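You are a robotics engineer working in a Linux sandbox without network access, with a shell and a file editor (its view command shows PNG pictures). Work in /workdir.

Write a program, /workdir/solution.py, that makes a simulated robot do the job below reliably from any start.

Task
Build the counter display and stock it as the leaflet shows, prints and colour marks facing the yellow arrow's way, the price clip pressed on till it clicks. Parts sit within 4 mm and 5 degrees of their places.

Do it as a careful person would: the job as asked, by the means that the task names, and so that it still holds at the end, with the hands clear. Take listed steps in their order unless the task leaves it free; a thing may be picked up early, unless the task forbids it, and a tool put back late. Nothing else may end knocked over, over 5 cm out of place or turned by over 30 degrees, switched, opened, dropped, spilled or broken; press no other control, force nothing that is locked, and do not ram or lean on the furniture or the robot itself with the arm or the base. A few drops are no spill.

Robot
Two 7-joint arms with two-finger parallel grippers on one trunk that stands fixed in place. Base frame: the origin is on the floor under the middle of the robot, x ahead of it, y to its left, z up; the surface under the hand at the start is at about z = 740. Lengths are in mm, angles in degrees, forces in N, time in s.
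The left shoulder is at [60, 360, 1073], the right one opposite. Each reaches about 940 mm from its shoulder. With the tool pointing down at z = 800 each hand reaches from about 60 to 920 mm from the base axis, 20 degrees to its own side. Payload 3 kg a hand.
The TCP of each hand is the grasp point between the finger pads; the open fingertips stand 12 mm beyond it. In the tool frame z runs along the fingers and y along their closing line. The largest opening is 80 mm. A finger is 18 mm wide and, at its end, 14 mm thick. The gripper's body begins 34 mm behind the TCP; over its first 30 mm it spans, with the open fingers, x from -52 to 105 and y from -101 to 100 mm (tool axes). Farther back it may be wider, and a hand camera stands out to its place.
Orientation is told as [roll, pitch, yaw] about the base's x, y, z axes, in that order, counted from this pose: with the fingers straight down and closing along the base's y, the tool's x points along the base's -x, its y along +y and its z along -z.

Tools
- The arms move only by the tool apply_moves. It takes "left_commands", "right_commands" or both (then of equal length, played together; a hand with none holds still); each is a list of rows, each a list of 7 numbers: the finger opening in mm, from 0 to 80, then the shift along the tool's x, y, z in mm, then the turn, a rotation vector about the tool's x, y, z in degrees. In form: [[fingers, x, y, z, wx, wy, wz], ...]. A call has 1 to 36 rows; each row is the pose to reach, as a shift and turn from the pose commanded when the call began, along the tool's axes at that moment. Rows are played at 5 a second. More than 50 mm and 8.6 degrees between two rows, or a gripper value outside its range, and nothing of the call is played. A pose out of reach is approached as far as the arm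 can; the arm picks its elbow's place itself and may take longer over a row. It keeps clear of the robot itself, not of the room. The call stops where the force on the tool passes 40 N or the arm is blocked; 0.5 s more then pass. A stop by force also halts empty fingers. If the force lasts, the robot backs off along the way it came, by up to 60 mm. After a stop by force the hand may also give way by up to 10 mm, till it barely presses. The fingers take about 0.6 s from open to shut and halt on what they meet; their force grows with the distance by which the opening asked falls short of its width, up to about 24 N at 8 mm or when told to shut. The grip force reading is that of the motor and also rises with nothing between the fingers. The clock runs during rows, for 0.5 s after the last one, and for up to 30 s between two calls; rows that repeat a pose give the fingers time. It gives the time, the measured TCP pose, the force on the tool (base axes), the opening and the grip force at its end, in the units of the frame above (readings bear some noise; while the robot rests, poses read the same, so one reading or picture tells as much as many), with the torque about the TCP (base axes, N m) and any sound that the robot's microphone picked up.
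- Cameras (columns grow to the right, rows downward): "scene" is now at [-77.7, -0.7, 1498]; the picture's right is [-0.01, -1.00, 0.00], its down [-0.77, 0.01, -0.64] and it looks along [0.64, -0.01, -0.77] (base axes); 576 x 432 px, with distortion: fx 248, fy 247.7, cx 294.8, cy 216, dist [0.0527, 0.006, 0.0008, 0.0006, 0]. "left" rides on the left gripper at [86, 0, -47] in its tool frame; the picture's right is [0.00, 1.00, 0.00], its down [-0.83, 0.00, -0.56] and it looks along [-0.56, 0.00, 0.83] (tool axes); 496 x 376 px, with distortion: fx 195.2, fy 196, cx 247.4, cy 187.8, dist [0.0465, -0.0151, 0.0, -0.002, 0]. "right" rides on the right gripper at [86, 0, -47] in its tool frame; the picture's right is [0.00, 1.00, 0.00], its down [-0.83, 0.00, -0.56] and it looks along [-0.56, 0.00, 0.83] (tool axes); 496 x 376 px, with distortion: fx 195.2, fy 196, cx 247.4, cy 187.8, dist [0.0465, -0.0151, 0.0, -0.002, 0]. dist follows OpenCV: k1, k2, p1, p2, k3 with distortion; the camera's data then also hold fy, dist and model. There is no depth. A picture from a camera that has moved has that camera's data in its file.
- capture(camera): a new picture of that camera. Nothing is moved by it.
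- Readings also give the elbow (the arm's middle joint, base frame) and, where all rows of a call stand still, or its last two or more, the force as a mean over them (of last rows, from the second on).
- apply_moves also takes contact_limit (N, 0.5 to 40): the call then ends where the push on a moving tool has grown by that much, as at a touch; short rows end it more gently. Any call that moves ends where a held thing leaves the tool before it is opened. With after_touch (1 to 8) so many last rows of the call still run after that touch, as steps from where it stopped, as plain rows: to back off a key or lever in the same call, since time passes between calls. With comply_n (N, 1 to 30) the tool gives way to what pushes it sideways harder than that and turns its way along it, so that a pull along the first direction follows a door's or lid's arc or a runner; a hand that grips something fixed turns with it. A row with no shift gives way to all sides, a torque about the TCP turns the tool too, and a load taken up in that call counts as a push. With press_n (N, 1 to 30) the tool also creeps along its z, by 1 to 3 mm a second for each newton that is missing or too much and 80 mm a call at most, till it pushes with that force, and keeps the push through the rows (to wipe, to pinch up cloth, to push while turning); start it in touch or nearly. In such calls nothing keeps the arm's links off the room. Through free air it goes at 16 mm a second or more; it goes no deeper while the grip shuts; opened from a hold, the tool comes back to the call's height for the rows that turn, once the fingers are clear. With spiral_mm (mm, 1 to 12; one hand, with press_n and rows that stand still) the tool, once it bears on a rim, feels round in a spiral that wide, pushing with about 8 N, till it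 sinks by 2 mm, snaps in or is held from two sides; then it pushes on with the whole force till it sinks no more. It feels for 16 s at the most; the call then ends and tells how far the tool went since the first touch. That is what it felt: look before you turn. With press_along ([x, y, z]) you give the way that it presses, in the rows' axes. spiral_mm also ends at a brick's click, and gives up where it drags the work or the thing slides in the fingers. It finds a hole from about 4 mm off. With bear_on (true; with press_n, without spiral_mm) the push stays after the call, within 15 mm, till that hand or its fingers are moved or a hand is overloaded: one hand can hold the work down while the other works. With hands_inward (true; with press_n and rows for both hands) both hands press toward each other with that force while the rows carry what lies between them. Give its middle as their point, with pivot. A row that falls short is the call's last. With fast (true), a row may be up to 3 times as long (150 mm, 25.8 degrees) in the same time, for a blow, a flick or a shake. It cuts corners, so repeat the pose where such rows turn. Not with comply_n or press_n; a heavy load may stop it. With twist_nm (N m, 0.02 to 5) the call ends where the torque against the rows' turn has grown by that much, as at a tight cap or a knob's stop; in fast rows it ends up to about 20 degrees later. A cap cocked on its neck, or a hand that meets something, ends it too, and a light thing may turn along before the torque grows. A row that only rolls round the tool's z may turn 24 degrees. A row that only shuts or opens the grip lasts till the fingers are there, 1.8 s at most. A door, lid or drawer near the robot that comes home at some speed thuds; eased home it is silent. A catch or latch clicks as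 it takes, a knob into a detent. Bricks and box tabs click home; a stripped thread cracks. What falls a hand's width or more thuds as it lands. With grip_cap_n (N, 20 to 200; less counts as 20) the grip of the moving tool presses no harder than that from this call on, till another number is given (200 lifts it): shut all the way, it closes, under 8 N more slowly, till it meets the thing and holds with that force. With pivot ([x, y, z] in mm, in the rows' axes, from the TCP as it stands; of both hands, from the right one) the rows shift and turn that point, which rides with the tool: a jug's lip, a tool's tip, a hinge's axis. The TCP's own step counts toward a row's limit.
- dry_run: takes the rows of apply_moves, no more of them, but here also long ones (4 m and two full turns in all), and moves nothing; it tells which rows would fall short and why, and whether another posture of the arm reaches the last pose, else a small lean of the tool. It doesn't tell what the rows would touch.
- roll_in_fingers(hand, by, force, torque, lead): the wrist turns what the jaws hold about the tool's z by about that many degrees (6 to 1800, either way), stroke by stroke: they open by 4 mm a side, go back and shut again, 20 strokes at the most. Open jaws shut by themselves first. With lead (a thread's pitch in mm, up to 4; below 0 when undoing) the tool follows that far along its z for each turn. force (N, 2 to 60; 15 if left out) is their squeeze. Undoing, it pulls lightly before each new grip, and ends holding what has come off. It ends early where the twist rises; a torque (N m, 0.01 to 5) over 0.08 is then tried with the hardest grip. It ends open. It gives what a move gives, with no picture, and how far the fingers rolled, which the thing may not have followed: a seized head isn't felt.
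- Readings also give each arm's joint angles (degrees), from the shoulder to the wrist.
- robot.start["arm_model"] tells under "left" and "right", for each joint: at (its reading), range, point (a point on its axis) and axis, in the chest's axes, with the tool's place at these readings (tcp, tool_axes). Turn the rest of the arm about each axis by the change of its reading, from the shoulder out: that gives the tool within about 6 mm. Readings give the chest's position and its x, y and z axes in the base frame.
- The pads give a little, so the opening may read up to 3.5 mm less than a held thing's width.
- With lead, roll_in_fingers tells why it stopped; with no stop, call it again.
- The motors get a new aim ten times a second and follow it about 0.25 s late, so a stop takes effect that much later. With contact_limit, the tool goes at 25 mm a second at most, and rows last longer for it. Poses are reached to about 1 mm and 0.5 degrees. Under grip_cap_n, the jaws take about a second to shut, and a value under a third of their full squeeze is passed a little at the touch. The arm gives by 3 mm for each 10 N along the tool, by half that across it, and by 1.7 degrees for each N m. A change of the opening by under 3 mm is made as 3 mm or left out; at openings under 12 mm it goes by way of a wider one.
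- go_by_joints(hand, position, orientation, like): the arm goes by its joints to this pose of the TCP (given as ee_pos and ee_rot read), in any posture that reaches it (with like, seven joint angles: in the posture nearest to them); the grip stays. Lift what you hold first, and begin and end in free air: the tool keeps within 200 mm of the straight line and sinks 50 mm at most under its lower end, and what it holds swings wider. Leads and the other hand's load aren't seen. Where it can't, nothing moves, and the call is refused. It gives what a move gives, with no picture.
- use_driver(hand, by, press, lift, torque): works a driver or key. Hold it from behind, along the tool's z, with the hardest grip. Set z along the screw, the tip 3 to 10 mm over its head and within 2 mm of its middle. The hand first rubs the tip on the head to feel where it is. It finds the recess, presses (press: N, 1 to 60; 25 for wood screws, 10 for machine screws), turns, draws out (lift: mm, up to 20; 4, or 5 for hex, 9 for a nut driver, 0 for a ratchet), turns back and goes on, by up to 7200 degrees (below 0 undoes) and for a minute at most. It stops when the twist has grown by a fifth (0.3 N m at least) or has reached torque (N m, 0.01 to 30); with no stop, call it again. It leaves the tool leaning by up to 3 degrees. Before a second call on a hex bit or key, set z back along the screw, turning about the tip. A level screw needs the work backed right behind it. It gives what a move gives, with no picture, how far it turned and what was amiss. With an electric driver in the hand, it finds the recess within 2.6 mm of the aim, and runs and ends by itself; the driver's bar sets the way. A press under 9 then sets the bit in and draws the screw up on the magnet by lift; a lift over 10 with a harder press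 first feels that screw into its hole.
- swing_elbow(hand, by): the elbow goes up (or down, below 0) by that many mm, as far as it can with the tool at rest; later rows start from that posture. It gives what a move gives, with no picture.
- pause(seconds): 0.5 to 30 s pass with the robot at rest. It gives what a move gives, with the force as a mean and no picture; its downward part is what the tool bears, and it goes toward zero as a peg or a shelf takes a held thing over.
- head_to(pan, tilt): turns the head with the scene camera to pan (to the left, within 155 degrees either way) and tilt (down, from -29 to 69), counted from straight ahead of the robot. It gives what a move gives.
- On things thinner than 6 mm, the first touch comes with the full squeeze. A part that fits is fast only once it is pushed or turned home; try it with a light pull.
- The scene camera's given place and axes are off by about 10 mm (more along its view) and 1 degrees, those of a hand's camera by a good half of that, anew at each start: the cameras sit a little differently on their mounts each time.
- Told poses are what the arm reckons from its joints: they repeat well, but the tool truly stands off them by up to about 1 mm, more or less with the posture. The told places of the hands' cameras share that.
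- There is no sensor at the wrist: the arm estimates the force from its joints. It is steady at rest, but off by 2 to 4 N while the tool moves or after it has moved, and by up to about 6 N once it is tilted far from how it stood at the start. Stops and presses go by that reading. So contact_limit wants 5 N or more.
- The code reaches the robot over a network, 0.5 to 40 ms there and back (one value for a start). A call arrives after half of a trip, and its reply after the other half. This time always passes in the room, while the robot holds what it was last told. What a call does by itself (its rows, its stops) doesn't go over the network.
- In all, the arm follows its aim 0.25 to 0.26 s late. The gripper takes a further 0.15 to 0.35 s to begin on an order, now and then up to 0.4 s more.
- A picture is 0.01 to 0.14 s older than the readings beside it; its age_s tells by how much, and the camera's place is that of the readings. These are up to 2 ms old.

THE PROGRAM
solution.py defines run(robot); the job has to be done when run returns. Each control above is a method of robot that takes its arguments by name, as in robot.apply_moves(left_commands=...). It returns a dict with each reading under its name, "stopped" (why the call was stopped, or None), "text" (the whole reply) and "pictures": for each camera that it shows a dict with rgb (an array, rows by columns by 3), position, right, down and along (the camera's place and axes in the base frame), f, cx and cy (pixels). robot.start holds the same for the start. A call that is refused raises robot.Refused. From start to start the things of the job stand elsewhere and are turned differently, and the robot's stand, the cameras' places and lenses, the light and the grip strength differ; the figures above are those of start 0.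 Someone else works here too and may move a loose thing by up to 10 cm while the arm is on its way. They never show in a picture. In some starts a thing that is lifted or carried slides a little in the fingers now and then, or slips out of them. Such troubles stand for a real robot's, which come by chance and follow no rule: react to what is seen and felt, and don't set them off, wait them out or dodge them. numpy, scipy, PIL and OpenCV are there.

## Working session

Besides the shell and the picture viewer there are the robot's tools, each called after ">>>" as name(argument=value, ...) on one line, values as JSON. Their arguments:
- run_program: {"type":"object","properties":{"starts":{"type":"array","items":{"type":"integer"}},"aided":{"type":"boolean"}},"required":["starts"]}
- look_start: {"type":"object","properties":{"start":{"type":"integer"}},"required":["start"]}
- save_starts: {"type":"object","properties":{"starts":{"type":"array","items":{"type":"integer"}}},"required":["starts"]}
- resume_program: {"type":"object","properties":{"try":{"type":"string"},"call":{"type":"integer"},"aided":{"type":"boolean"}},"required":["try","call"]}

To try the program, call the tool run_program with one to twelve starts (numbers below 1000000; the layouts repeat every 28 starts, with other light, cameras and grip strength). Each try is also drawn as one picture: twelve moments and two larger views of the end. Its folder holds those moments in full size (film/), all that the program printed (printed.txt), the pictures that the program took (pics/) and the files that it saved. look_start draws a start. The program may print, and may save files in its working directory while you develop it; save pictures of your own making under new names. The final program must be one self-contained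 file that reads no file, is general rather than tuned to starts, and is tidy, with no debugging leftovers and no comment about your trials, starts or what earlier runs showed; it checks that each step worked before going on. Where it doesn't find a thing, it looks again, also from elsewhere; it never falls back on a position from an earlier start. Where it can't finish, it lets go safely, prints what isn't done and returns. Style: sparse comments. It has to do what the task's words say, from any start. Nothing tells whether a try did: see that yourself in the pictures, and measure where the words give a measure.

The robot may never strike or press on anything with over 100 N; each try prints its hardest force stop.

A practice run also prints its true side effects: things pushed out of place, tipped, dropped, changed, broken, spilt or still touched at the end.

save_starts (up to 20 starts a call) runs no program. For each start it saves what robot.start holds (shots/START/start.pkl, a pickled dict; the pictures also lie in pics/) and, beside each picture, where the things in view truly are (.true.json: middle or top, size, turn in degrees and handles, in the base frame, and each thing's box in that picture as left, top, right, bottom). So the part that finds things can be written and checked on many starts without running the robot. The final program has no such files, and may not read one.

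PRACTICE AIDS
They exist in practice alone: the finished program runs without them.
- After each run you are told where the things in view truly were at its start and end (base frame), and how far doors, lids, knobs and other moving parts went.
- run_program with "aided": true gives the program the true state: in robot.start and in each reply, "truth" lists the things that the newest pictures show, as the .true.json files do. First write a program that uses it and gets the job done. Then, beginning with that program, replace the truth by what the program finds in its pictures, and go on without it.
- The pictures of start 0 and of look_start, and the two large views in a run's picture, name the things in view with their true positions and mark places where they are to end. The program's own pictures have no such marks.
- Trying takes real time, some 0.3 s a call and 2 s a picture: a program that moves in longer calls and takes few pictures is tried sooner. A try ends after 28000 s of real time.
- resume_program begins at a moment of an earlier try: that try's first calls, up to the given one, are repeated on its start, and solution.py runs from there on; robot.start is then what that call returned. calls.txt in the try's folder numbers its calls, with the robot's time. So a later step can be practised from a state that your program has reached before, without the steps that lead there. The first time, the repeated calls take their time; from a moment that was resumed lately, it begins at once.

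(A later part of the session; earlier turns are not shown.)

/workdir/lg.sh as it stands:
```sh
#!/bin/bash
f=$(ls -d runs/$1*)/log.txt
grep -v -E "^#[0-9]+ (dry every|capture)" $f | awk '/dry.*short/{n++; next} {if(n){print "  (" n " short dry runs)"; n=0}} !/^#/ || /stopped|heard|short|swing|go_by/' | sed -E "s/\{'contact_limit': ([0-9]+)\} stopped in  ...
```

>>> run_program(starts=[132,149,150,151,153,155,145,147,135,138,125,123])

```text
start 132: the program ran to its end; ended at 510 s after 412 calls; force stops 0; side effects: cd price is still touched; picture: runs/048_start132/film.png
truly, at the start (base frame, mm): display base middle [423.0, 30.0, 758.0], turned -92.0 degrees; stepped wing middle [419.0, 392.0, 849.0], turned -94.0 degrees; stepped wing middle [417.0, 355.0, 849.0], turned -94.0 degrees; back brace middle [412.0, 286.0, 777.0], turned -4.0 degrees; header card middle [414.0, 321.0, 799.0], turned -4.0 degrees; round topper middle [329.0, 235.0, 785.0], turned -4.0 degrees; lip balm tier middle [462.0, -260.0, 762.0], turned -90.0 degrees; lip balm carton middle [268.0, -260.0, 785.0], turned -90.0 degrees; lip balm carton middle [268.0, -148.0, 785.0], turned -90.0 degrees; lip balm carton middle [235.0, -471.0, 751.0], turned -2.0 degrees; serum tier middle [528.0, -260.0, 762.0], turned -90.0 degrees; serum bottle middle [268.0, -316.0, 788.0], turned -90.0 degrees; serum bottle middle [326.0, -293.0, 788.0], turned -90.0 degrees; serum bottle middle [268.0, -204.0, 788.0], turned -90.0 degrees; cream tier middle [396.0, -260.0, 762.0], turned -90.0 degrees; cream carton middle [327.0, -428.0, 782.0], turned 27.0 degrees
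truly, at the end (base frame, mm): display base middle [425.0, 29.0, 758.0], turned -92.0 degrees; stepped wing middle [419.0, 390.0, 849.0], turned -94.0 degrees; stepped wing middle [417.0, 356.0, 849.0], turned -94.0 degrees; back brace middle [412.0, 286.0, 777.0], turned -4.0 degrees; header card middle [414.0, 321.0, 799.0], turned -4.0 degrees; round topper middle [329.0, 236.0, 785.0], turned -4.0 degrees; lip balm tier middle [462.0, -260.0, 762.0], turned -90.0 degrees; lip balm carton middle [268.0, -260.0, 785.0], turned -90.0 degrees; lip balm carton middle [268.0, -148.0, 785.0], turned -90.0 degrees; lip balm carton middle [235.0, -471.0, 751.0], turned -2.0 degrees; serum tier middle [528.0, -260.0, 762.0], turned -90.0 degrees; serum bottle middle [268.0, -316.0, 788.0], turned -90.0 degrees; serum bottle middle [326.0, -293.0, 788.0], turned -90.0 degrees; serum bottle middle [268.0, -204.0, 788.0], turned -90.0 degrees; cream tier middle [396.0, -260.0, 762.0], turned -90.0 degrees; cream carton middle [327.0, -428.0, 782.0], turned 27.0 degrees
Trying again, as the clip does not go in.
Trying again, as the clip does not go in.

start 149: the program ran to its end; ended at 1102 s after 695 calls; force stops 0; side effects: none; picture: runs/048_start149/film.png
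truly, at the start (base frame, mm): display base middle [423.0, 36.0, 758.0], turned 13.0 degrees; stepped wing middle [375.0, 415.0, 849.0], turned -95.0 degrees; stepped wing middle [372.0, 381.0, 849.0], turned -95.0 degrees; back brace middle [366.0, 311.0, 777.0], turned -5.0 degrees; header card middle [369.0, 346.0, 799.0], turned -5.0 degrees; round topper middle [282.0, 262.0, 785.0], turned -5.0 degrees; lip balm tier middle [462.0, -260.0, 762.0], turned -90.0 degrees; lip balm carton middle [268.0, -260.0, 785.0], turned -90.0 degrees; lip balm carton middle [268.0, -148.0, 785.0], turned -90.0 degrees; lip balm carton middle [300.0, -463.0, 751.0], turned 13.0 degrees; serum tier middle [528.0, -260.0, 762.0], turned -90.0 degrees; serum bottle middle [268.0, -316.0, 788.0], turned -90.0 degrees; serum bottle middle [326.0, -293.0, 788.0], turned -90.0 degrees; serum bottle middle [268.0, -204.0, 788.0], turned -90.0 degrees; cream tier middle [396.0, -260.0, 762.0], turned -90.0 degrees; cream carton middle [326.0, -359.0, 791.0], turned -90.0 degrees
truly, at the end (base frame, mm): display base middle [423.0, 39.0, 758.0], turned 13.0 degrees; stepped wing middle [529.0, 74.0, 844.0], turned 13.0 degrees; stepped wing middle [312.0, 26.0, 844.0], turned 13.0 degrees; back brace middle [402.0, 131.0, 812.0], turned 12.0 degrees; header card middle [407.0, 111.0, 942.0], turned 12.0 degrees; round topper middle [481.0, 127.0, 990.0], turned 13.0 degrees; lip balm tier middle [436.0, -16.0, 793.0], turned 12.0 degrees; lip balm carton middle [371.0, -30.0, 822.0], turned 12.0 degrees; lip balm carton middle [436.0, -17.0, 822.0], turned 12.0 degrees; lip balm carton middle [501.0, -2.0, 822.0], turned 12.0 degrees; serum tier middle [426.0, 31.0, 829.0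], turned 12.0 degrees; serum bottle middle [361.0, 16.0, 861.0], turned -152.0 degrees; serum bottle middle [426.0, 31.0, 861.0], turned -163.0 degrees; serum bottle middle [490.0, 45.0, 861.0], turned -145.0 degrees; cream tier middle [415.0, 78.0, 865.0], turned 12.0 degrees; cream carton middle [352.0, 63.0, 900.0], turned 12.0 degrees

start 150: the program ran to its end; ended at 1247 s after 1279 calls; force stops 0; side effects: none; picture: runs/048_start150/film.png
truly, at the start (base frame, mm): display base middle [400.0, 140.0, 758.0], turned -90.0 degrees; stepped wing middle [354.0, 520.0, 849.0], turned -80.0 degrees; stepped wing middle [360.0, 483.0, 849.0], turned -80.0 degrees; back brace middle [372.0, 415.0, 777.0], turned 10.0 degrees; header card middle [366.0, 450.0, 799.0], turned 10.0 degrees; round topper middle [302.0, 347.0, 785.0], turned 10.0 degrees; lip balm tier middle [469.0, -150.0, 762.0], turned -90.0 degrees; lip balm carton middle [275.0, -149.0, 785.0], turned -90.0 degrees; lip balm carton middle [275.0, -37.0, 785.0], turned -90.0 degrees; lip balm carton middle [234.0, -314.0, 776.0], turned -45.0 degrees; serum tier middle [535.0, -150.0, 762.0], turned -90.0 degrees; serum bottle middle [275.0, -205.0, 788.0], turned -90.0 degrees; serum bottle middle [333.0, -182.0, 788.0], turned -90.0 degrees; serum bottle middle [275.0, -93.0, 788.0], turned -90.0 degrees; cream tier middle [397.0, -122.0, 762.0], turned 94.0 degrees; cream carton middle [380.0, -334.0, 782.0], turned 160.0 degrees
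truly, at the end (base frame, mm): display base middle [401.0, 140.0, 758.0], turned -90.0 degrees; stepped wing middle [415.0, 29.0, 844.0], turned -90.0 degrees; stepped wing middle [414.0, 251.0, 844.0], turned -90.0 degrees; back brace middle [497.0, 141.0, 812.0], turned -90.0 degrees; header card middle [287.0, 432.0, 799.0], turned 10.0 degrees; round topper middle [302.0, 347.0, 785.0], turned 10.0 degrees; lip balm tier middle [346.0, 141.0, 793.0], turned -89.0 degrees; lip balm carton middle [345.0, 206.0, 822.0], turned -89.0 degrees; lip balm carton middle [346.0, 140.0, 822.0], turned -89.0 degrees; lip balm carton middle [346.0, 75.0, 822.0], turned -89.0 degrees; serum tier middle [395.0, 140.0, 829.0], turned -90.0 degrees; serum bottle middle [396.0, 206.0, 861.0], turned -176.0 degrees; serum bottle middle [395.0, 140.0, 861.0], turned 84.0 degrees; serum bottle middle [396.0, 74.0, 861.0], turned -156.0 degrees; cream tier middle [444.0, 140.0, 865.0], turned -90.0 degrees; cream carton middle [445.0, 206.0, 900.0], turned -89.0 degrees
Looking again, as the pink lip balm is not where it was.
Looking again, as the pink lip balm is not where it was.
Looking again, as the pink lip balm is not where it was.
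Trying again, as there is no way to take the header.
Trying again, as the left hand finds no place to look from.

start 151: the program ran to its end; ended at 1010 s after 640 calls; force stops 0; side effects: none; picture: runs/048_start151/film.png
truly, at the start (base frame, mm): display base middle [406.0, -47.0, 758.0], turned -97.0 degrees; stepped wing middle [401.0, 307.0, 849.0], turned -89.0 degrees; stepped wing middle [401.0, 273.0, 849.0], turned -89.0 degrees; back brace middle [402.0, 202.0, 777.0], turned 1.0 degrees; header card middle [401.0, 237.0, 799.0], turned 1.0 degrees; round topper middle [322.0, 146.0, 785.0], turned 1.0 degrees; lip balm tier middle [512.0, -360.0, 762.0], turned -90.0 degrees; lip balm carton middle [318.0, -360.0, 785.0], turned -90.0 degrees; lip balm carton middle [318.0, -248.0, 785.0], turned -90.0 degrees; lip balm carton middle [361.0, -538.0, 776.0], turned -52.0 degrees; serum tier middle [578.0, -360.0, 762.0], turned -90.0 degrees; serum bottle middle [318.0, -416.0, 788.0], turned -90.0 degrees; serum bottle middle [376.0, -393.0, 788.0], turned -90.0 degrees; serum bottle middle [318.0, -304.0, 788.0], turned -90.0 degrees; cream tier middle [446.0, -360.0, 762.0], turned -90.0 degrees; cream carton middle [490.0, -535.0, 782.0], turned 60.0 degrees
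truly, at the end (base frame, mm): display base middle [408.0, -47.0, 758.0], turned -97.0 degrees; stepped wing middle [407.0, -159.0, 844.0], turned -97.0 degrees; stepped wing middle [435.0, 62.0, 844.0], turned -97.0 degrees; back brace middle [503.0, -58.0, 812.0], turned -97.0 degrees; header card middle [483.0, -56.0, 942.0], turned -97.0 degrees; round topper middle [473.0, -130.0, 990.0], turned -97.0 degrees; lip balm tier middle [353.0, -40.0, 793.0], turned -97.0 degrees; lip balm carton middle [361.0, 25.0, 822.0], turned -97.0 degrees; lip balm carton middle [353.0, -40.0, 822.0], turned -97.0 degrees; lip balm carton middle [344.0, -105.0, 822.0], turned -97.0 degrees; serum tier middle [401.0, -46.0, 829.0], turned -97.0 degrees; serum bottle middle [410.0, 19.0, 861.0], turned 106.0 degrees; serum bottle middle [400.0, -46.0, 861.0], turned 115.0 degrees; serum bottle middle [392.0, -111.0, 861.0], turned -156.0 degrees; cream tier middle [450.0, -52.0, 865.0], turned -97.0 degrees; cream carton middle [459.0, 13.0, 900.0], turned -97.0 degrees

start 153: the program ran to its end; ended at 1113 s after 688 calls; force stops 0; side effects: none; picture: runs/048_start153/film.png
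truly, at the start (base frame, mm): display base middle [531.0, 8.0, 758.0], turned -78.0 degrees; stepped wing middle [551.0, 391.0, 849.0], turned -102.0 degrees; stepped wing middle [543.0, 356.0, 849.0], turned -102.0 degrees; back brace middle [529.0, 288.0, 777.0], turned -12.0 degrees; header card middle [536.0, 322.0, 799.0], turned -12.0 degrees; round topper middle [439.0, 250.0, 785.0], turned -12.0 degrees; lip balm tier middle [598.0, -292.0, 762.0], turned -89.0 degrees; lip balm carton middle [404.0, -296.0, 785.0], turned -89.0 degrees; lip balm carton middle [402.0, -184.0, 785.0], turned -89.0 degrees; lip balm carton middle [477.0, -469.0, 776.0], turned 39.0 degrees; serum tier middle [664.0, -290.0, 762.0], turned -89.0 degrees; serum bottle middle [405.0, -352.0, 788.0], turned -89.0 degrees; serum bottle middle [463.0, -327.0, 788.0], turned -89.0 degrees; serum bottle middle [403.0, -240.0, 788.0], turned -89.0 degrees; cream tier middle [532.0, -293.0, 762.0], turned -89.0 degrees; cream carton middle [600.0, -487.0, 782.0], turned 174.0 degrees
truly, at the end (base frame, mm): display base middle [533.0, 6.0, 758.0], turned -78.0 degrees; stepped wing middle [569.0, -100.0, 844.0], turned -78.0 degrees; stepped wing middle [523.0, 118.0, 844.0], turned -78.0 degrees; back brace middle [627.0, 25.0, 812.0], turned -78.0 degrees; header card middle [608.0, 22.0, 942.0], turned -78.0 degrees; round topper middle [623.0, -51.0, 990.0], turned -77.0 degrees; lip balm tier middle [477.0, -4.0, 793.0], turned -78.0 degrees; lip balm carton middle [464.0, 60.0, 822.0], turned -78.0 degrees; lip balm carton middle [477.0, -5.0, 822.0], turned -78.0 degrees; lip balm carton middle [490.0, -69.0, 822.0], turned -78.0 degrees; serum tier middle [527.0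, 5.0, 829.0], turned -78.0 degrees; serum bottle middle [513.0, 69.0, 861.0], turned 106.0 degrees; serum bottle middle [525.0, 5.0, 861.0], turned 136.0 degrees; serum bottle middle [540.0, -61.0, 861.0], turned 112.0 degrees; cream tier middle [575.0, 15.0, 865.0], turned -78.0 degrees; cream carton middle [562.0, 80.0, 900.0], turned -79.0 degrees
Looking again, as the serum tier is not where it was.

start 155: the program ran to its end; ended at 1268 s after 782 calls; force stops 0; side effects: none; picture: runs/048_start155/film.png
truly, at the start (base frame, mm): display base middle [411.0, 61.0, 758.0], turned -1.0 degrees; stepped wing middle [433.0, 422.0, 849.0], turned -104.0 degrees; stepped wing middle [425.0, 390.0, 849.0], turned -104.0 degrees; back brace middle [407.0, 322.0, 777.0], turned -14.0 degrees; header card middle [416.0, 356.0, 799.0], turned -14.0 degrees; round topper middle [316.0, 288.0, 785.0], turned -14.0 degrees; lip balm tier middle [486.0, -255.0, 762.0], turned -91.0 degrees; lip balm carton middle [292.0, -252.0, 785.0], turned -91.0 degrees; lip balm carton middle [230.0, -244.0, 776.0], turned -83.0 degrees; lip balm carton middle [290.0, -364.0, 785.0], turned -91.0 degrees; serum tier middle [552.0, -257.0, 762.0], turned -91.0 degrees; serum bottle middle [291.0, -308.0, 788.0], turned -91.0 degrees; serum bottle middle [349.0, -286.0, 788.0], turned -91.0 degrees; serum bottle middle [293.0, -196.0, 788.0], turned -91.0 degrees; cream tier middle [420.0, -254.0, 762.0], turned -91.0 degrees; cream carton middle [268.0, -439.0, 782.0], turned -135.0 degrees
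truly, at the end (base frame, mm): display base middle [421.0, 63.0, 758.0], turned -2.0 degrees; stepped wing middle [533.0, 71.0, 844.0], turned -2.0 degrees; stepped wing middle [310.0, 78.0, 844.0], turned -2.0 degrees; back brace middle [424.0, 157.0, 812.0], turned -2.0 degrees; header card middle [424.0, 137.0, 942.0], turned -2.0 degrees; round topper middle [499.0, 135.0, 990.0], turned -1.0 degrees; lip balm tier middle [420.0, 6.0, 793.0], turned -2.0 degrees; lip balm carton middle [354.0, 8.0, 822.0], turned -2.0 degrees; lip balm carton middle [420.0, 6.0, 822.0], turned -2.0 degrees; lip balm carton middle [487.0, 4.0, 822.0], turned -2.0 degrees; serum tier middle [421.0, 55.0, 829.0], turned -2.0 degrees; serum bottle middle [355.0, 57.0, 861.0], turned -171.0 degrees; serum bottle middle [421.0, 55.0, 861.0], turned -166.0 degrees; serum bottle middle [488.0, 53.0, 861.0], turned 167.0 degrees; cream tier middle [423.0, 104.0, 865.0], turned -2.0 degrees; cream carton middle [358.0, 106.0, 900.0], turned -2.0 degrees

start 145: the program ran to its end; ended at 1038 s after 655 calls; force stops 0; side effects: none; picture: runs/048_start145/film.png
truly, at the start (base frame, mm): display base middle [672.0, -12.0, 758.0], turned -101.0 degrees; stepped wing middle [665.0, 363.0, 849.0], turned -99.0 degrees; stepped wing middle [660.0, 329.0, 849.0], turned -99.0 degrees; back brace middle [649.0, 260.0, 777.0], turned -9.0 degrees; header card middle [654.0, 295.0, 799.0], turned -9.0 degrees; round topper middle [562.0, 218.0, 785.0], turned -9.0 degrees; lip balm tier middle [712.0, -310.0, 762.0], turned -90.0 degrees; lip balm carton middle [518.0, -310.0, 785.0], turned -90.0 degrees; lip balm carton middle [518.0, -198.0, 785.0],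 turned -90.0 degrees; lip balm carton middle [559.0, -515.0, 751.0], turned 1.0 degrees; serum tier middle [778.0, -310.0, 762.0], turned -90.0 degrees; serum bottle middle [518.0, -366.0, 788.0], turned -90.0 degrees; serum bottle middle [576.0, -343.0, 788.0], turned -90.0 degrees; serum bottle middle [683.0, -485.0, 779.0], turned -120.0 degrees; cream tier middle [646.0, -310.0, 762.0], turned -90.0 degrees; cream carton middle [484.0, -483.0, 782.0], turned -163.0 degrees
truly, at the end (base frame, mm): display base middle [675.0, -12.0, 758.0], turned -101.0 degrees; stepped wing middle [667.0, -124.0, 844.0], turned -101.0 degrees; stepped wing middle [708.0, 95.0, 844.0], turned -101.0 degrees; back brace middle [769.0, -30.0, 812.0], turned -101.0 degrees; header card middle [749.0, -26.0, 942.0], turned -101.0 degrees; round topper middle [735.0, -100.0, 990.0], turned -101.0 degrees; lip balm tier middle [620.0, -2.0, 793.0], turned -101.0 degrees; lip balm carton middle [631.0, 64.0, 822.0], turned -100.0 degrees; lip balm carton middle [620.0, -1.0, 822.0], turned -100.0 degrees; lip balm carton middle [607.0, -68.0, 822.0], turned -101.0 degrees; serum tier middle [668.0, -11.0, 829.0], turned -101.0 degrees; serum bottle middle [680.0, 53.0, 861.0], turned 110.0 degrees; serum bottle middle [667.0, -11.0, 861.0], turned 119.0 degrees; serum bottle middle [655.0, -75.0, 861.0], turned 38.0 degrees; cream tier middle [717.0, -19.0, 865.0], turned -101.0 degrees; cream carton middle [729.0, 45.0, 900.0], turned -101.0 degrees

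start 147: the program ran to its end; ended at 1141 s after 701 calls; force stops 0; side effects: none; picture: runs/048_start147/film.png
truly, at the start (base frame, mm): display base middle [351.0, 92.0, 758.0], turned -83.0 degrees; stepped wing middle [395.0, 478.0, 849.0], turned -92.0 degrees; stepped wing middle [393.0, 444.0, 849.0], turned -92.0 degrees; back brace middle [391.0, 373.0, 777.0], turned -2.0 degrees; header card middle [392.0, 408.0, 799.0], turned -2.0 degrees; round topper middle [309.0, 321.0, 785.0], turned -2.0 degrees; lip balm tier middle [453.0, -202.0, 762.0], turned -89.0 degrees; lip balm carton middle [259.0, -204.0, 785.0], turned -89.0 degrees; lip balm carton middle [258.0, -92.0, 785.0], turned -89.0 degrees; lip balm carton middle [288.0, -384.0, 776.0], turned -46.0 degrees; serum tier middle [519.0, -202.0, 762.0], turned -89.0 degrees; serum bottle middle [259.0, -260.0, 788.0], turned -89.0 degrees; serum bottle middle [317.0, -237.0, 788.0], turned -89.0 degrees; serum bottle middle [258.0, -148.0, 788.0], turned -89.0 degrees; cream tier middle [387.0, -203.0, 762.0], turned -89.0 degrees; cream carton middle [387.0, -389.0, 782.0], turned -130.0 degrees
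truly, at the end (base frame, mm): display base middle [352.0, 91.0, 758.0], turned -83.0 degrees; stepped wing middle [378.0, -18.0, 844.0], turned -83.0 degrees; stepped wing middle [352.0, 203.0, 844.0], turned -84.0 degrees; back brace middle [448.0, 102.0, 812.0], turned -83.0 degrees; header card middle [428.0, 99.0, 942.0], turned -83.0 degrees; round topper middle [437.0, 25.0, 990.0], turned -83.0 degrees; lip balm tier middle [297.0, 85.0, 793.0], turned -84.0 degrees; lip balm carton middle [290.0, 151.0, 822.0], turned -84.0 degrees; lip balm carton middle [297.0, 85.0, 822.0], turned -84.0 degrees; lip balm carton middle [303.0, 20.0, 822.0], turned -83.0 degrees; serum tier middle [345.0, 90.0, 829.0], turned -84.0 degrees; serum bottle middle [338.0, 156.0, 861.0], turned 72.0 degrees; serum bottle middle [345.0, 91.0, 861.0], turned 91.0 degrees; serum bottle middle [351.0, 25.0, 861.0], turned -171.0 degrees; cream tier middle [394.0, 95.0, 865.0], turned -83.0 degrees; cream carton middle [386.0, 161.0, 900.0], turned -83.0 degrees

start 135: the program ran to its end; ended at 1026 s after 648 calls; force stops 0; side effects: none; picture: runs/048_start135/film.png
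truly, at the start (base frame, mm): display base middle [435.0, 102.0, 758.0], turned -169.0 degrees; stepped wing middle [368.0, 463.0, 849.0], turned -87.0 degrees; stepped wing middle [370.0, 430.0, 849.0], turned -87.0 degrees; back brace middle [373.0, 359.0, 777.0], turned 3.0 degrees; header card middle [371.0, 394.0, 799.0], turned 3.0 degrees; round topper middle [296.0, 300.0, 785.0], turned 3.0 degrees; lip balm tier middle [462.0, -205.0, 762.0], turned -92.0 degrees; lip balm carton middle [268.0, -199.0, 785.0], turned -92.0 degrees; lip balm carton middle [272.0, -87.0, 785.0], turned -92.0 degrees; lip balm carton middle [416.0, -389.0, 776.0], turned -132.0 degrees; serum tier middle [528.0, -207.0, 762.0], turned -92.0 degrees; serum bottle middle [267.0, -254.0, 788.0], turned -92.0 degrees; serum bottle middle [323.0, -294.0, 788.0], turned 16.0 degrees; serum bottle middle [270.0, -143.0, 788.0], turned -92.0 degrees; cream tier middle [396.0, -203.0, 762.0], turned -92.0 degrees; cream carton middle [280.0, -386.0, 782.0], turned -65.0 degrees
truly, at the end (base frame, mm): display base middle [435.0, 101.0, 758.0], turned -170.0 degrees; stepped wing middle [328.0, 68.0, 844.0], turned -170.0 degrees; stepped wing middle [547.0, 109.0, 844.0], turned -170.0 degrees; back brace middle [452.0, 7.0, 812.0], turned -169.0 degrees; header card middle [448.0, 26.0, 942.0], turned -170.0 degrees; round topper middle [374.0, 13.0, 990.0], turned -169.0 degrees; lip balm tier middle [425.0, 157.0, 793.0], turned -170.0 degrees; lip balm carton middle [489.0, 169.0, 822.0], turned -170.0 degrees; lip balm carton middle [425.0, 157.0, 822.0], turned -169.0 degrees; lip balm carton middle [359.0, 145.0, 822.0], turned -170.0 degrees; serum tier middle [434.0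, 109.0, 829.0], turned -169.0 degrees; serum bottle middle [499.0, 122.0, 861.0], turned -53.0 degrees; serum bottle middle [435.0, 109.0, 861.0], turned 117.0 degrees; serum bottle middle [370.0, 97.0, 861.0], turned -92.0 degrees; cream tier middle [442.0, 59.0, 865.0], turned -170.0 degrees; cream carton middle [508.0, 71.0, 900.0], turned -169.0 degrees
Looking again, as the lip balm tier could not be reached by the fingers.

start 138: the program ran to its end; ended at 1098 s after 669 calls; force stops 0; side effects: none; picture: runs/048_start138/film.png
truly, at the start (base frame, mm): display base middle [683.0, 111.0, 758.0], turned -93.0 degrees; stepped wing middle [613.0, 472.0, 849.0], turned -94.0 degrees; stepped wing middle [611.0, 437.0, 849.0], turned -94.0 degrees; back brace middle [606.0, 367.0, 777.0], turned -4.0 degrees; header card middle [608.0, 402.0, 799.0], turned -4.0 degrees; round topper middle [522.0, 317.0, 785.0], turned -4.0 degrees; lip balm tier middle [696.0, -203.0, 762.0], turned -91.0 degrees; lip balm carton middle [503.0, -199.0, 785.0], turned -91.0 degrees; lip balm carton middle [495.0, -380.0, 776.0], turned 158.0 degrees; lip balm carton middle [565.0, -403.0, 751.0], turned 1.0 degrees; serum tier middle [762.0, -204.0, 762.0], turned -91.0 degrees; serum bottle middle [502.0, -255.0, 788.0], turned -91.0 degrees; serum bottle middle [560.0, -233.0, 788.0], turned -91.0 degrees; serum bottle middle [504.0, -143.0, 788.0], turned -91.0 degrees; cream tier middle [630.0, -202.0, 762.0], turned -91.0 degrees; cream carton middle [632.0, -379.0, 782.0], turned -74.0 degrees
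truly, at the end (base frame, mm): display base middle [687.0, 113.0, 758.0], turned -94.0 degrees; stepped wing middle [693.0, 1.0, 844.0], turned -94.0 degrees; stepped wing middle [706.0, 223.0, 844.0], turned -94.0 degrees; back brace middle [782.0, 107.0, 812.0], turned -93.0 degrees; header card middle [762.0, 108.0, 942.0], turned -93.0 degrees; round topper middle [758.0, 34.0, 990.0], turned -92.0 degrees; lip balm tier middle [630.0, 117.0, 793.0], turned -93.0 degrees; lip balm carton middle [634.0, 182.0, 822.0], turned -93.0 degrees; lip balm carton middle [630.0, 117.0, 822.0], turned -94.0 degrees; lip balm carton middle [626.0, 51.0, 822.0], turned -93.0 degrees; serum tier middle [679.0, 114.0, 829.0], turned -93.0 degrees; serum bottle middle [682.0, 180.0, 861.0], turned 110.0 degrees; serum bottle middle [679.0, 113.0, 861.0], turned -59.0 degrees; serum bottle middle [676.0, 48.0, 861.0], turned 137.0 degrees; cream tier middle [728.0, 110.0, 865.0], turned -93.0 degrees; cream carton middle [732.0, 176.0, 900.0], turned -93.0 degrees

start 125: the program ran to its end; ended at 1015 s after 643 calls; force stops 0; side effects: none; picture: runs/048_start125/film.png
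truly, at the start (base frame, mm): display base middle [531.0, 8.0, 758.0], turned -78.0 degrees; stepped wing middle [551.0, 391.0, 849.0], turned -102.0 degrees; stepped wing middle [543.0, 357.0, 849.0], turned -102.0 degrees; back brace middle [528.0, 288.0, 777.0], turned -12.0 degrees; header card middle [536.0, 322.0, 799.0], turned -12.0 degrees; round topper middle [439.0, 251.0, 785.0], turned -12.0 degrees; lip balm tier middle [598.0, -291.0, 762.0], turned -89.0 degrees; lip balm carton middle [404.0, -295.0, 785.0], turned -89.0 degrees; lip balm carton middle [402.0, -183.0, 785.0], turned -89.0 degrees; lip balm carton middle [477.0, -469.0, 776.0], turned 39.0 degrees; serum tier middle [664.0, -290.0, 762.0], turned -89.0 degrees; serum bottle middle [405.0, -351.0, 788.0], turned -89.0 degrees; serum bottle middle [463.0, -327.0, 788.0], turned -89.0 degrees; serum bottle middle [403.0, -239.0, 788.0], turned -89.0 degrees; cream tier middle [532.0, -293.0, 762.0], turned -89.0 degrees; cream carton middle [601.0, -487.0, 782.0], turned 174.0 degrees
truly, at the end (base frame, mm): display base middle [535.0, 10.0, 758.0], turned -77.0 degrees; stepped wing middle [572.0, -96.0, 844.0], turned -77.0 degrees; stepped wing middle [523.0, 122.0, 844.0], turned -77.0 degrees; back brace middle [628.0, 31.0, 812.0], turned -77.0 degrees; header card middle [608.0, 27.0, 942.0], turned -77.0 degrees; round topper middle [625.0, -46.0, 990.0], turned -77.0 degrees; lip balm tier middle [480.0, -1.0, 793.0], turned -77.0 degrees; lip balm carton middle [465.0, 63.0, 822.0], turned -77.0 degrees; lip balm carton middle [480.0, -2.0, 822.0], turned -77.0 degrees; lip balm carton middle [495.0, -66.0, 822.0], turned -77.0 degrees; serum tier middle [528.0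, 9.0, 829.0], turned -77.0 degrees; serum bottle middle [514.0, 73.0, 861.0], turned 117.0 degrees; serum bottle middle [529.0, 8.0, 861.0], turned 138.0 degrees; serum bottle middle [543.0, -56.0, 861.0], turned 111.0 degrees; cream tier middle [576.0, 20.0, 865.0], turned -77.0 degrees; cream carton middle [562.0, 84.0, 900.0], turned -78.0 degrees

start 123: the program ran to its end; ended at 1086 s after 662 calls; force stops 0; side effects: none; picture: runs/048_start123/film.png
truly, at the start (base frame, mm): display base middle [406.0, -47.0, 758.0], turned -97.0 degrees; stepped wing middle [401.0, 307.0, 849.0], turned -89.0 degrees; stepped wing middle [401.0, 272.0, 849.0], turned -89.0 degrees; back brace middle [402.0, 202.0, 777.0], turned 1.0 degrees; header card middle [401.0, 237.0, 799.0], turned 1.0 degrees; round topper middle [322.0, 146.0, 785.0], turned 1.0 degrees; lip balm tier middle [512.0, -360.0, 762.0], turned -90.0 degrees; lip balm carton middle [318.0, -360.0, 785.0], turned -90.0 degrees; lip balm carton middle [318.0, -248.0, 785.0], turned -90.0 degrees; lip balm carton middle [361.0, -538.0, 776.0], turned -52.0 degrees; serum tier middle [578.0, -360.0, 762.0], turned -90.0 degrees; serum bottle middle [318.0, -416.0, 788.0], turned -90.0 degrees; serum bottle middle [376.0, -393.0, 788.0], turned -90.0 degrees; serum bottle middle [318.0, -304.0, 788.0], turned -90.0 degrees; cream tier middle [446.0, -360.0, 762.0], turned -90.0 degrees; cream carton middle [489.0, -535.0, 782.0], turned 60.0 degrees
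truly, at the end (base frame, mm): display base middle [407.0, -48.0, 758.0], turned -96.0 degrees; stepped wing middle [406.0, -160.0, 844.0], turned -96.0 degrees; stepped wing middle [432.0, 61.0, 844.0], turned -96.0 degrees; back brace middle [502.0, -59.0, 812.0], turned -97.0 degrees; header card middle [482.0, -57.0, 942.0], turned -97.0 degrees; round topper middle [473.0, -132.0, 990.0], turned -97.0 degrees; lip balm tier middle [351.0, -41.0, 793.0], turned -97.0 degrees; lip balm carton middle [359.0, 24.0, 822.0], turned -96.0 degrees; lip balm carton middle [352.0, -41.0, 822.0], turned -97.0 degrees; lip balm carton middle [344.0, -107.0, 822.0], turned -96.0 degrees; serum tier middle [400.0, -47.0, 829.0], turned -97.0 degrees; serum bottle middle [408.0, 19.0, 861.0], turned 87.0 degrees; serum bottle middle [401.0, -47.0, 861.0], turned 99.0 degrees; serum bottle middle [393.0, -112.0, 861.0], turned 39.0 degrees; cream tier middle [448.0, -52.0, 865.0], turned -97.0 degrees; cream carton middle [456.0, 13.0, 900.0], turned -97.0 degrees
```

```bash
cd /workdir && python an.py 048 | cut -c1-220 | head -70; ./lg.sh 048_start132 200 | tail -50
```

```text
##### 048_start123
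  1 near wing @97 | rechk 1 0 0 -0 -0 0 0.30
  3 brace @163 | slid 0 1 5 0 -0 0 0.67
  6 cream tier @256 | slid 1 1 6 -0 -3 -0 0.75; set down cream tier left 0.1
  13 pink lip balm @480 | set down pink lip balm left -0.1
  50 inspect @649 | DONE t1086; NOTE inspect []
##### 048_start125
  4 lip balm tier @223 | slid 0 1 6 -0 0 0 0.75
  6 cream tier @279 | set down cream tier left 0.3
  7 pink cream @323 | slid 2 1 15 0 0 -0 0.71
  50 inspect @629 | DONE t1015; NOTE inspect []
##### 048_start132
  0 clip @50 | FAIL Trouble('the clip does not go in') insert:2414 < install:2677 < run:2788 t510; rechk -4 0 2 0 -0 -0 0.40; slid 2 3 -4 -0 0 -0 0.33; left 15.0; slid -1 0 -6 0 -0 -0 0.49; TROUBLE the clip does not go i
##### 048_start135
  0 clip @48 | left 2.8
  4 lip balm tier @193 | rechk 0 6 0 0 0 0 0.31; MOVED the lip balm tier could not be reached by the fingers; set down lip balm tier left 0.0; sits 1 3 1 1 0 0
  50 inspect @633 | DONE t1026; NOTE inspect []
##### 048_start138
  6 cream tier @270 | set down cream tier left -0.2
  50 inspect @656 | DONE t1098; NOTE inspect []
##### 048_start145
  0 clip @48 | left 2.9
  3 brace @158 | rechk 0 -1 0 -0 -0 0 0.31
  6 cream tier @260 | set down cream tier left 0.2
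  17 topper @609 | slid -3 1 1 0 0 1 0.56
  50 inspect @641 | DONE t1038; NOTE inspect []
##### 048_start147
  6 cream tier @247 | set down cream tier left -0.5
  13 pink lip balm @476 | set down pink lip balm left -0.3
  15 yellow lip balm @556 | set down yellow lip balm left 0.4
  50 inspect @688 | DONE t1141; NOTE inspect []
##### 048_start149
  6 cream tier @254 | set down cream tier left 0.2
  13 pink lip balm @472 | set down pink lip balm left -0.5
  15 yellow lip balm @553 | set down yellow lip balm left 0.5
  50 inspect @682 | DONE t1102; NOTE inspect []
##### 048_start150
  0 clip @48 | rechk 4 0 2 -0 -0 -0 0.72; slid -5 0 0 -0 -0 -0 0.63
  6 cream tier @289 | rechk -1 -4 0 0 0 -0 0.71; set down cream tier left -0.6
  7 pink cream @338 | rechk -4 -1 0 0 0 0 0.76
  8 green cream @365 | rechk -2 3 0 0 0 0 0.61
  9 yellow cream @392 | rechk -2 3 0 0 0 0 0.67
  10 pink serum @418 | rechk 1 -5 0 0 0 0 0.57
  11 green serum @449 | rechk -2 -4 0 0 0 -0 0.52
  12 yellow serum @482 | rechk -4 -1 0 0 0 -0 0.54
  13 pink lip balm @539 | MOVED the pink lip balm is not where it was; rechk 1 -1 0 0 0 -0 0.33; MOVED the pink lip balm is not where it was; MOVED the pink lip balm is not where it was; rechk 1 3 0 0 0 0 0.65
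  14 green lip balm @626 | no watcher
  15 yellow lip balm @795 | set down yellow lip balm left -1.1; no watcher
  16 header @987 | FAIL Trouble('the left hand finds no place to look from') aim_at:1317 < look:1320 < review:1679 < still_there:1684 < look_for:1721 t1246; TROUBLE there is no way to take the header; TROUBLE the left ha
##### 048_start151
  4 lip balm tier @199 | slid -0 1 4 -1 0 0 0.78
  6 cream tier @258 | slid -0 1 4 -0 -0 -0 0.77; set down cream tier left 0.2
  15 yellow lip balm @530 | slid 5 1 13 -0 0 0 0.58
  16 header @561 | slid 2 1 13 -0 -0 0 0.70
  17 topper @596 | slid -5 1 12 -0 -0 -0 0.66
  50 inspect @627 | DONE t1010; sits 0 1 1 5 0 0; sits 0 1 0 5 0 0; sits 0 2 0 5 0 0; sits 0 3 1 4 1 1; NOTE inspect []
##### 048_start153
  5 serum tier @246 | rechk 0 -1 0 0 0 0 0.02; MOVED the serum tier is not where it was; set down serum tier left -0.3
  6 cream tier @311 | set down cream tier left -0.2
  12 yellow serum @488 | slid 4 0 13 -0 -1 0 0.51
  50 inspect @675 | DONE t1113; NOTE inspect []
##### 048_start155
  3 brace @177 | left 11.5; slid 0 -0 -0 0 -4 0 0.63; left 11.3; slid 0 -0 -0 0 -4 0 0.67; left 10.9; slid -0 -0 0 0 -5 0 0.68; set down brace left 0.3; left 22.5; sits 3 0 0 0 0 0
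  6 cream tier @345 | set down cream tier left -0.1
  14 green lip balm @600 | set down green lip balm left -0.1
  15 yellow lip balm @656 | set down yellow lip balm left 0.3
  50 inspect @768 | DONE t1268; NOTE inspect []
 held still 0.62 0.14 0.49 slid 0.59 0.14 0.50 [ 0.1 -0. 0.7 -0.2 0.1 0.1]
 sight clip [-0.1 -0. 0.2 -0. -0.8 0. ] clip 0.49/170 base 0.51/1362
 cross 0.41
#332 apply l t425 n10 [314.8, 33.5, 791.5] [-91.9, -6.3, -0.4] w 10.3 F [0.4, -1.3, 2.8] cl8 STOP row 10
 held still 0.64 0.15 0.50 slid 0.58 0.15 0.50 [ 0.6 -0. 0.8 -0.2 0.8 0.1]
 sight clip [ 0.4 0. -0.1 -0.1 -0.5 0. ] clip 0.50/162 base 0.52/1264
 cross 0.41
#339 apply l t433 n10 [312.8, 33.8, 791.6] [-91.8, -5.8, -0.1] w 10.3 F [0.6, 0.7, 1.3] cl8 STOP row 9
 held still 0.64 0.14 0.51 slid 0.57 0.14 0.52 [-0.1 0. -0.5 -0. -1.7 -0.1]
 sight clip [-0.2 0. -0.3 -0. -1.2 -0.1] clip 0.51/167 base 0.47/1370
 cross 0.32
#346 apply l t440 n10 [313.9, 31.8, 790.9] [-91.9, -4.9, -0.1] w 10.3 F [0.9, -0.8, 2.9] cl8 STOP row 10
 held still 0.65 0.16 0.50 slid 0.59 0.16 0.51 [ 0.4 0. 0.2 -0. -1.1 0.1]
 sight clip [ 0.3 -0. 0.3 -0. -0.7 0.1] clip 0.50/161 base 0.53/1381
 cross 0.46
#353 apply l t447 n10 [313.3, 34.4, 792.1] [-91.7, -3.9, -0.6] w 10.3 F [0.0, 0.6, 1.8] cl8 STOP row 9
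 held still 0.61 0.17 0.46 slid 0.61 0.17 0.50 [ 1.1 0.1 -2. 0. 0.2 -0.1]
 sight clip [ 1.1 0.1 -0.6 -0. -1. 0. ] clip 0.48/171 base 0.50/1423
 cross 0.37
#360 apply l t455 n10 [315.6, 33.6, 790.9] [-92.2, -3.0, 0.1] w 10.3 F [0.4, -0.5, 1.7] cl8 STOP row 10
 held still 0.65 0.17 0.50 slid 0.61 0.16 0.51 [ 0.1 0. -0.8 0. -0.8 -0.1]
 sight clip [-0.1 -0. -0.4 0. -0.7 -0.1] clip 0.48/157 base 0.49/1432
 cross 0.32
#367 apply l t462 n10 [312.5, 33.5, 790.9] [-92.2, -2.5, -0.2] w 10.3 F [0.5, -0.5, 0.3] cl8 STOP row 10
 held still 0.63 0.15 0.48 slid 0.59 0.16 0.53 [ 0.8 -0. 0.7 0. -1.7 0.1]
 sight clip [ 0.3 0. -0.3 -0. -0.4 0.1] clip 0.49/166 base 0.52/1326
 cross 0.33
#374 apply l t470 n10 [317.0, 31.8, 791.2] [-92.2, -1.8, -0.1] w 10.3 F [0.7, 1.1, 1.4] cl8 STOP row 10
 held still 0.69 0.17 0.53 slid 0.62 0.18 0.53 [ 0.8 -0. 0.3 -0. -1.6 0. ]
 sight clip [ 0.1 0. -0.4 -0.1 -0.4 0. ] clip 0.52/166 base 0.50/1327
 cross 0.39
#381 apply l t477 n10 [314.1, 33.7, 791.0] [-92.1, -1.4, -0.4] w 10.3 F [-0.1, 0.6, 1.6] cl8 STOP row 10
 held still 0.64 0.17 0.49 slid 0.59 0.17 0.52 [ 0.5 0. 0.3 -0.1 -1.9 0. ]
 sight clip [ 0.2 0. -0.1 0. -0.6 0. ] clip 0.48/158 base 0.52/1372
 cross 0.32
#388 apply l t485 n10 [313.4, 30.6, 790.9] [-92.1, -0.8, -0.4] w 10.3 F [0.7, -0.1, 1.6] cl8 STOP row 10
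 held still 0.67 0.16 0.51 slid 0.64 0.16 0.53 [ 0.3 0. -0.5 -0. 0. -0.1]
 sight clip [ 0.1 -0. -0.2 -0. -0.1 -0.1] clip 0.52/166 base 0.50/1393
 cross 0.34
#395 apply l t492 n10 [316.8, 33.7, 790.8] [-92.2, -0.8, -0.3] w 10.3 F [-0.6, -0.5, 2.6] cl8 STOP row 9
 held still 0.72 0.17 0.56 slid 0.68 0.18 0.57 [-0. 0. 0.1 0. -0.7 0. ]
 sight clip [-0.1 0. 0. 0. -0.6 0. ] clip 0.56/160 base 0.55/1426
 cross 0.39
#402 apply l t499 n9 [318.6, 32.4, 791.0] [-91.7, 0.0, -0.3] w 10.3 F [0.8, 0.7, 2.0] cl8 STOP row 9
 held still 0.75 0.18 0.57 slid 0.71 0.18 0.60 [ 0.3 -0. -0.3 0.1 0.3 0.1]
 sight clip [ 0. -0.1 0.2 0.1 -0.1 0.1] clip 0.58/158 base 0.53/1364
 cross 0.40
#409 apply l t507 n10 [312.0, 32.0, 790.8] [-92.3, -0.2, -0.2] w 10.3 F [0.2, -1.3, 2.7] cl8 STOP row 9
 TROUBLE the clip does not go in
FAIL Trouble('the clip does not go in') insert:2414 < install:2677 < run:2788
```

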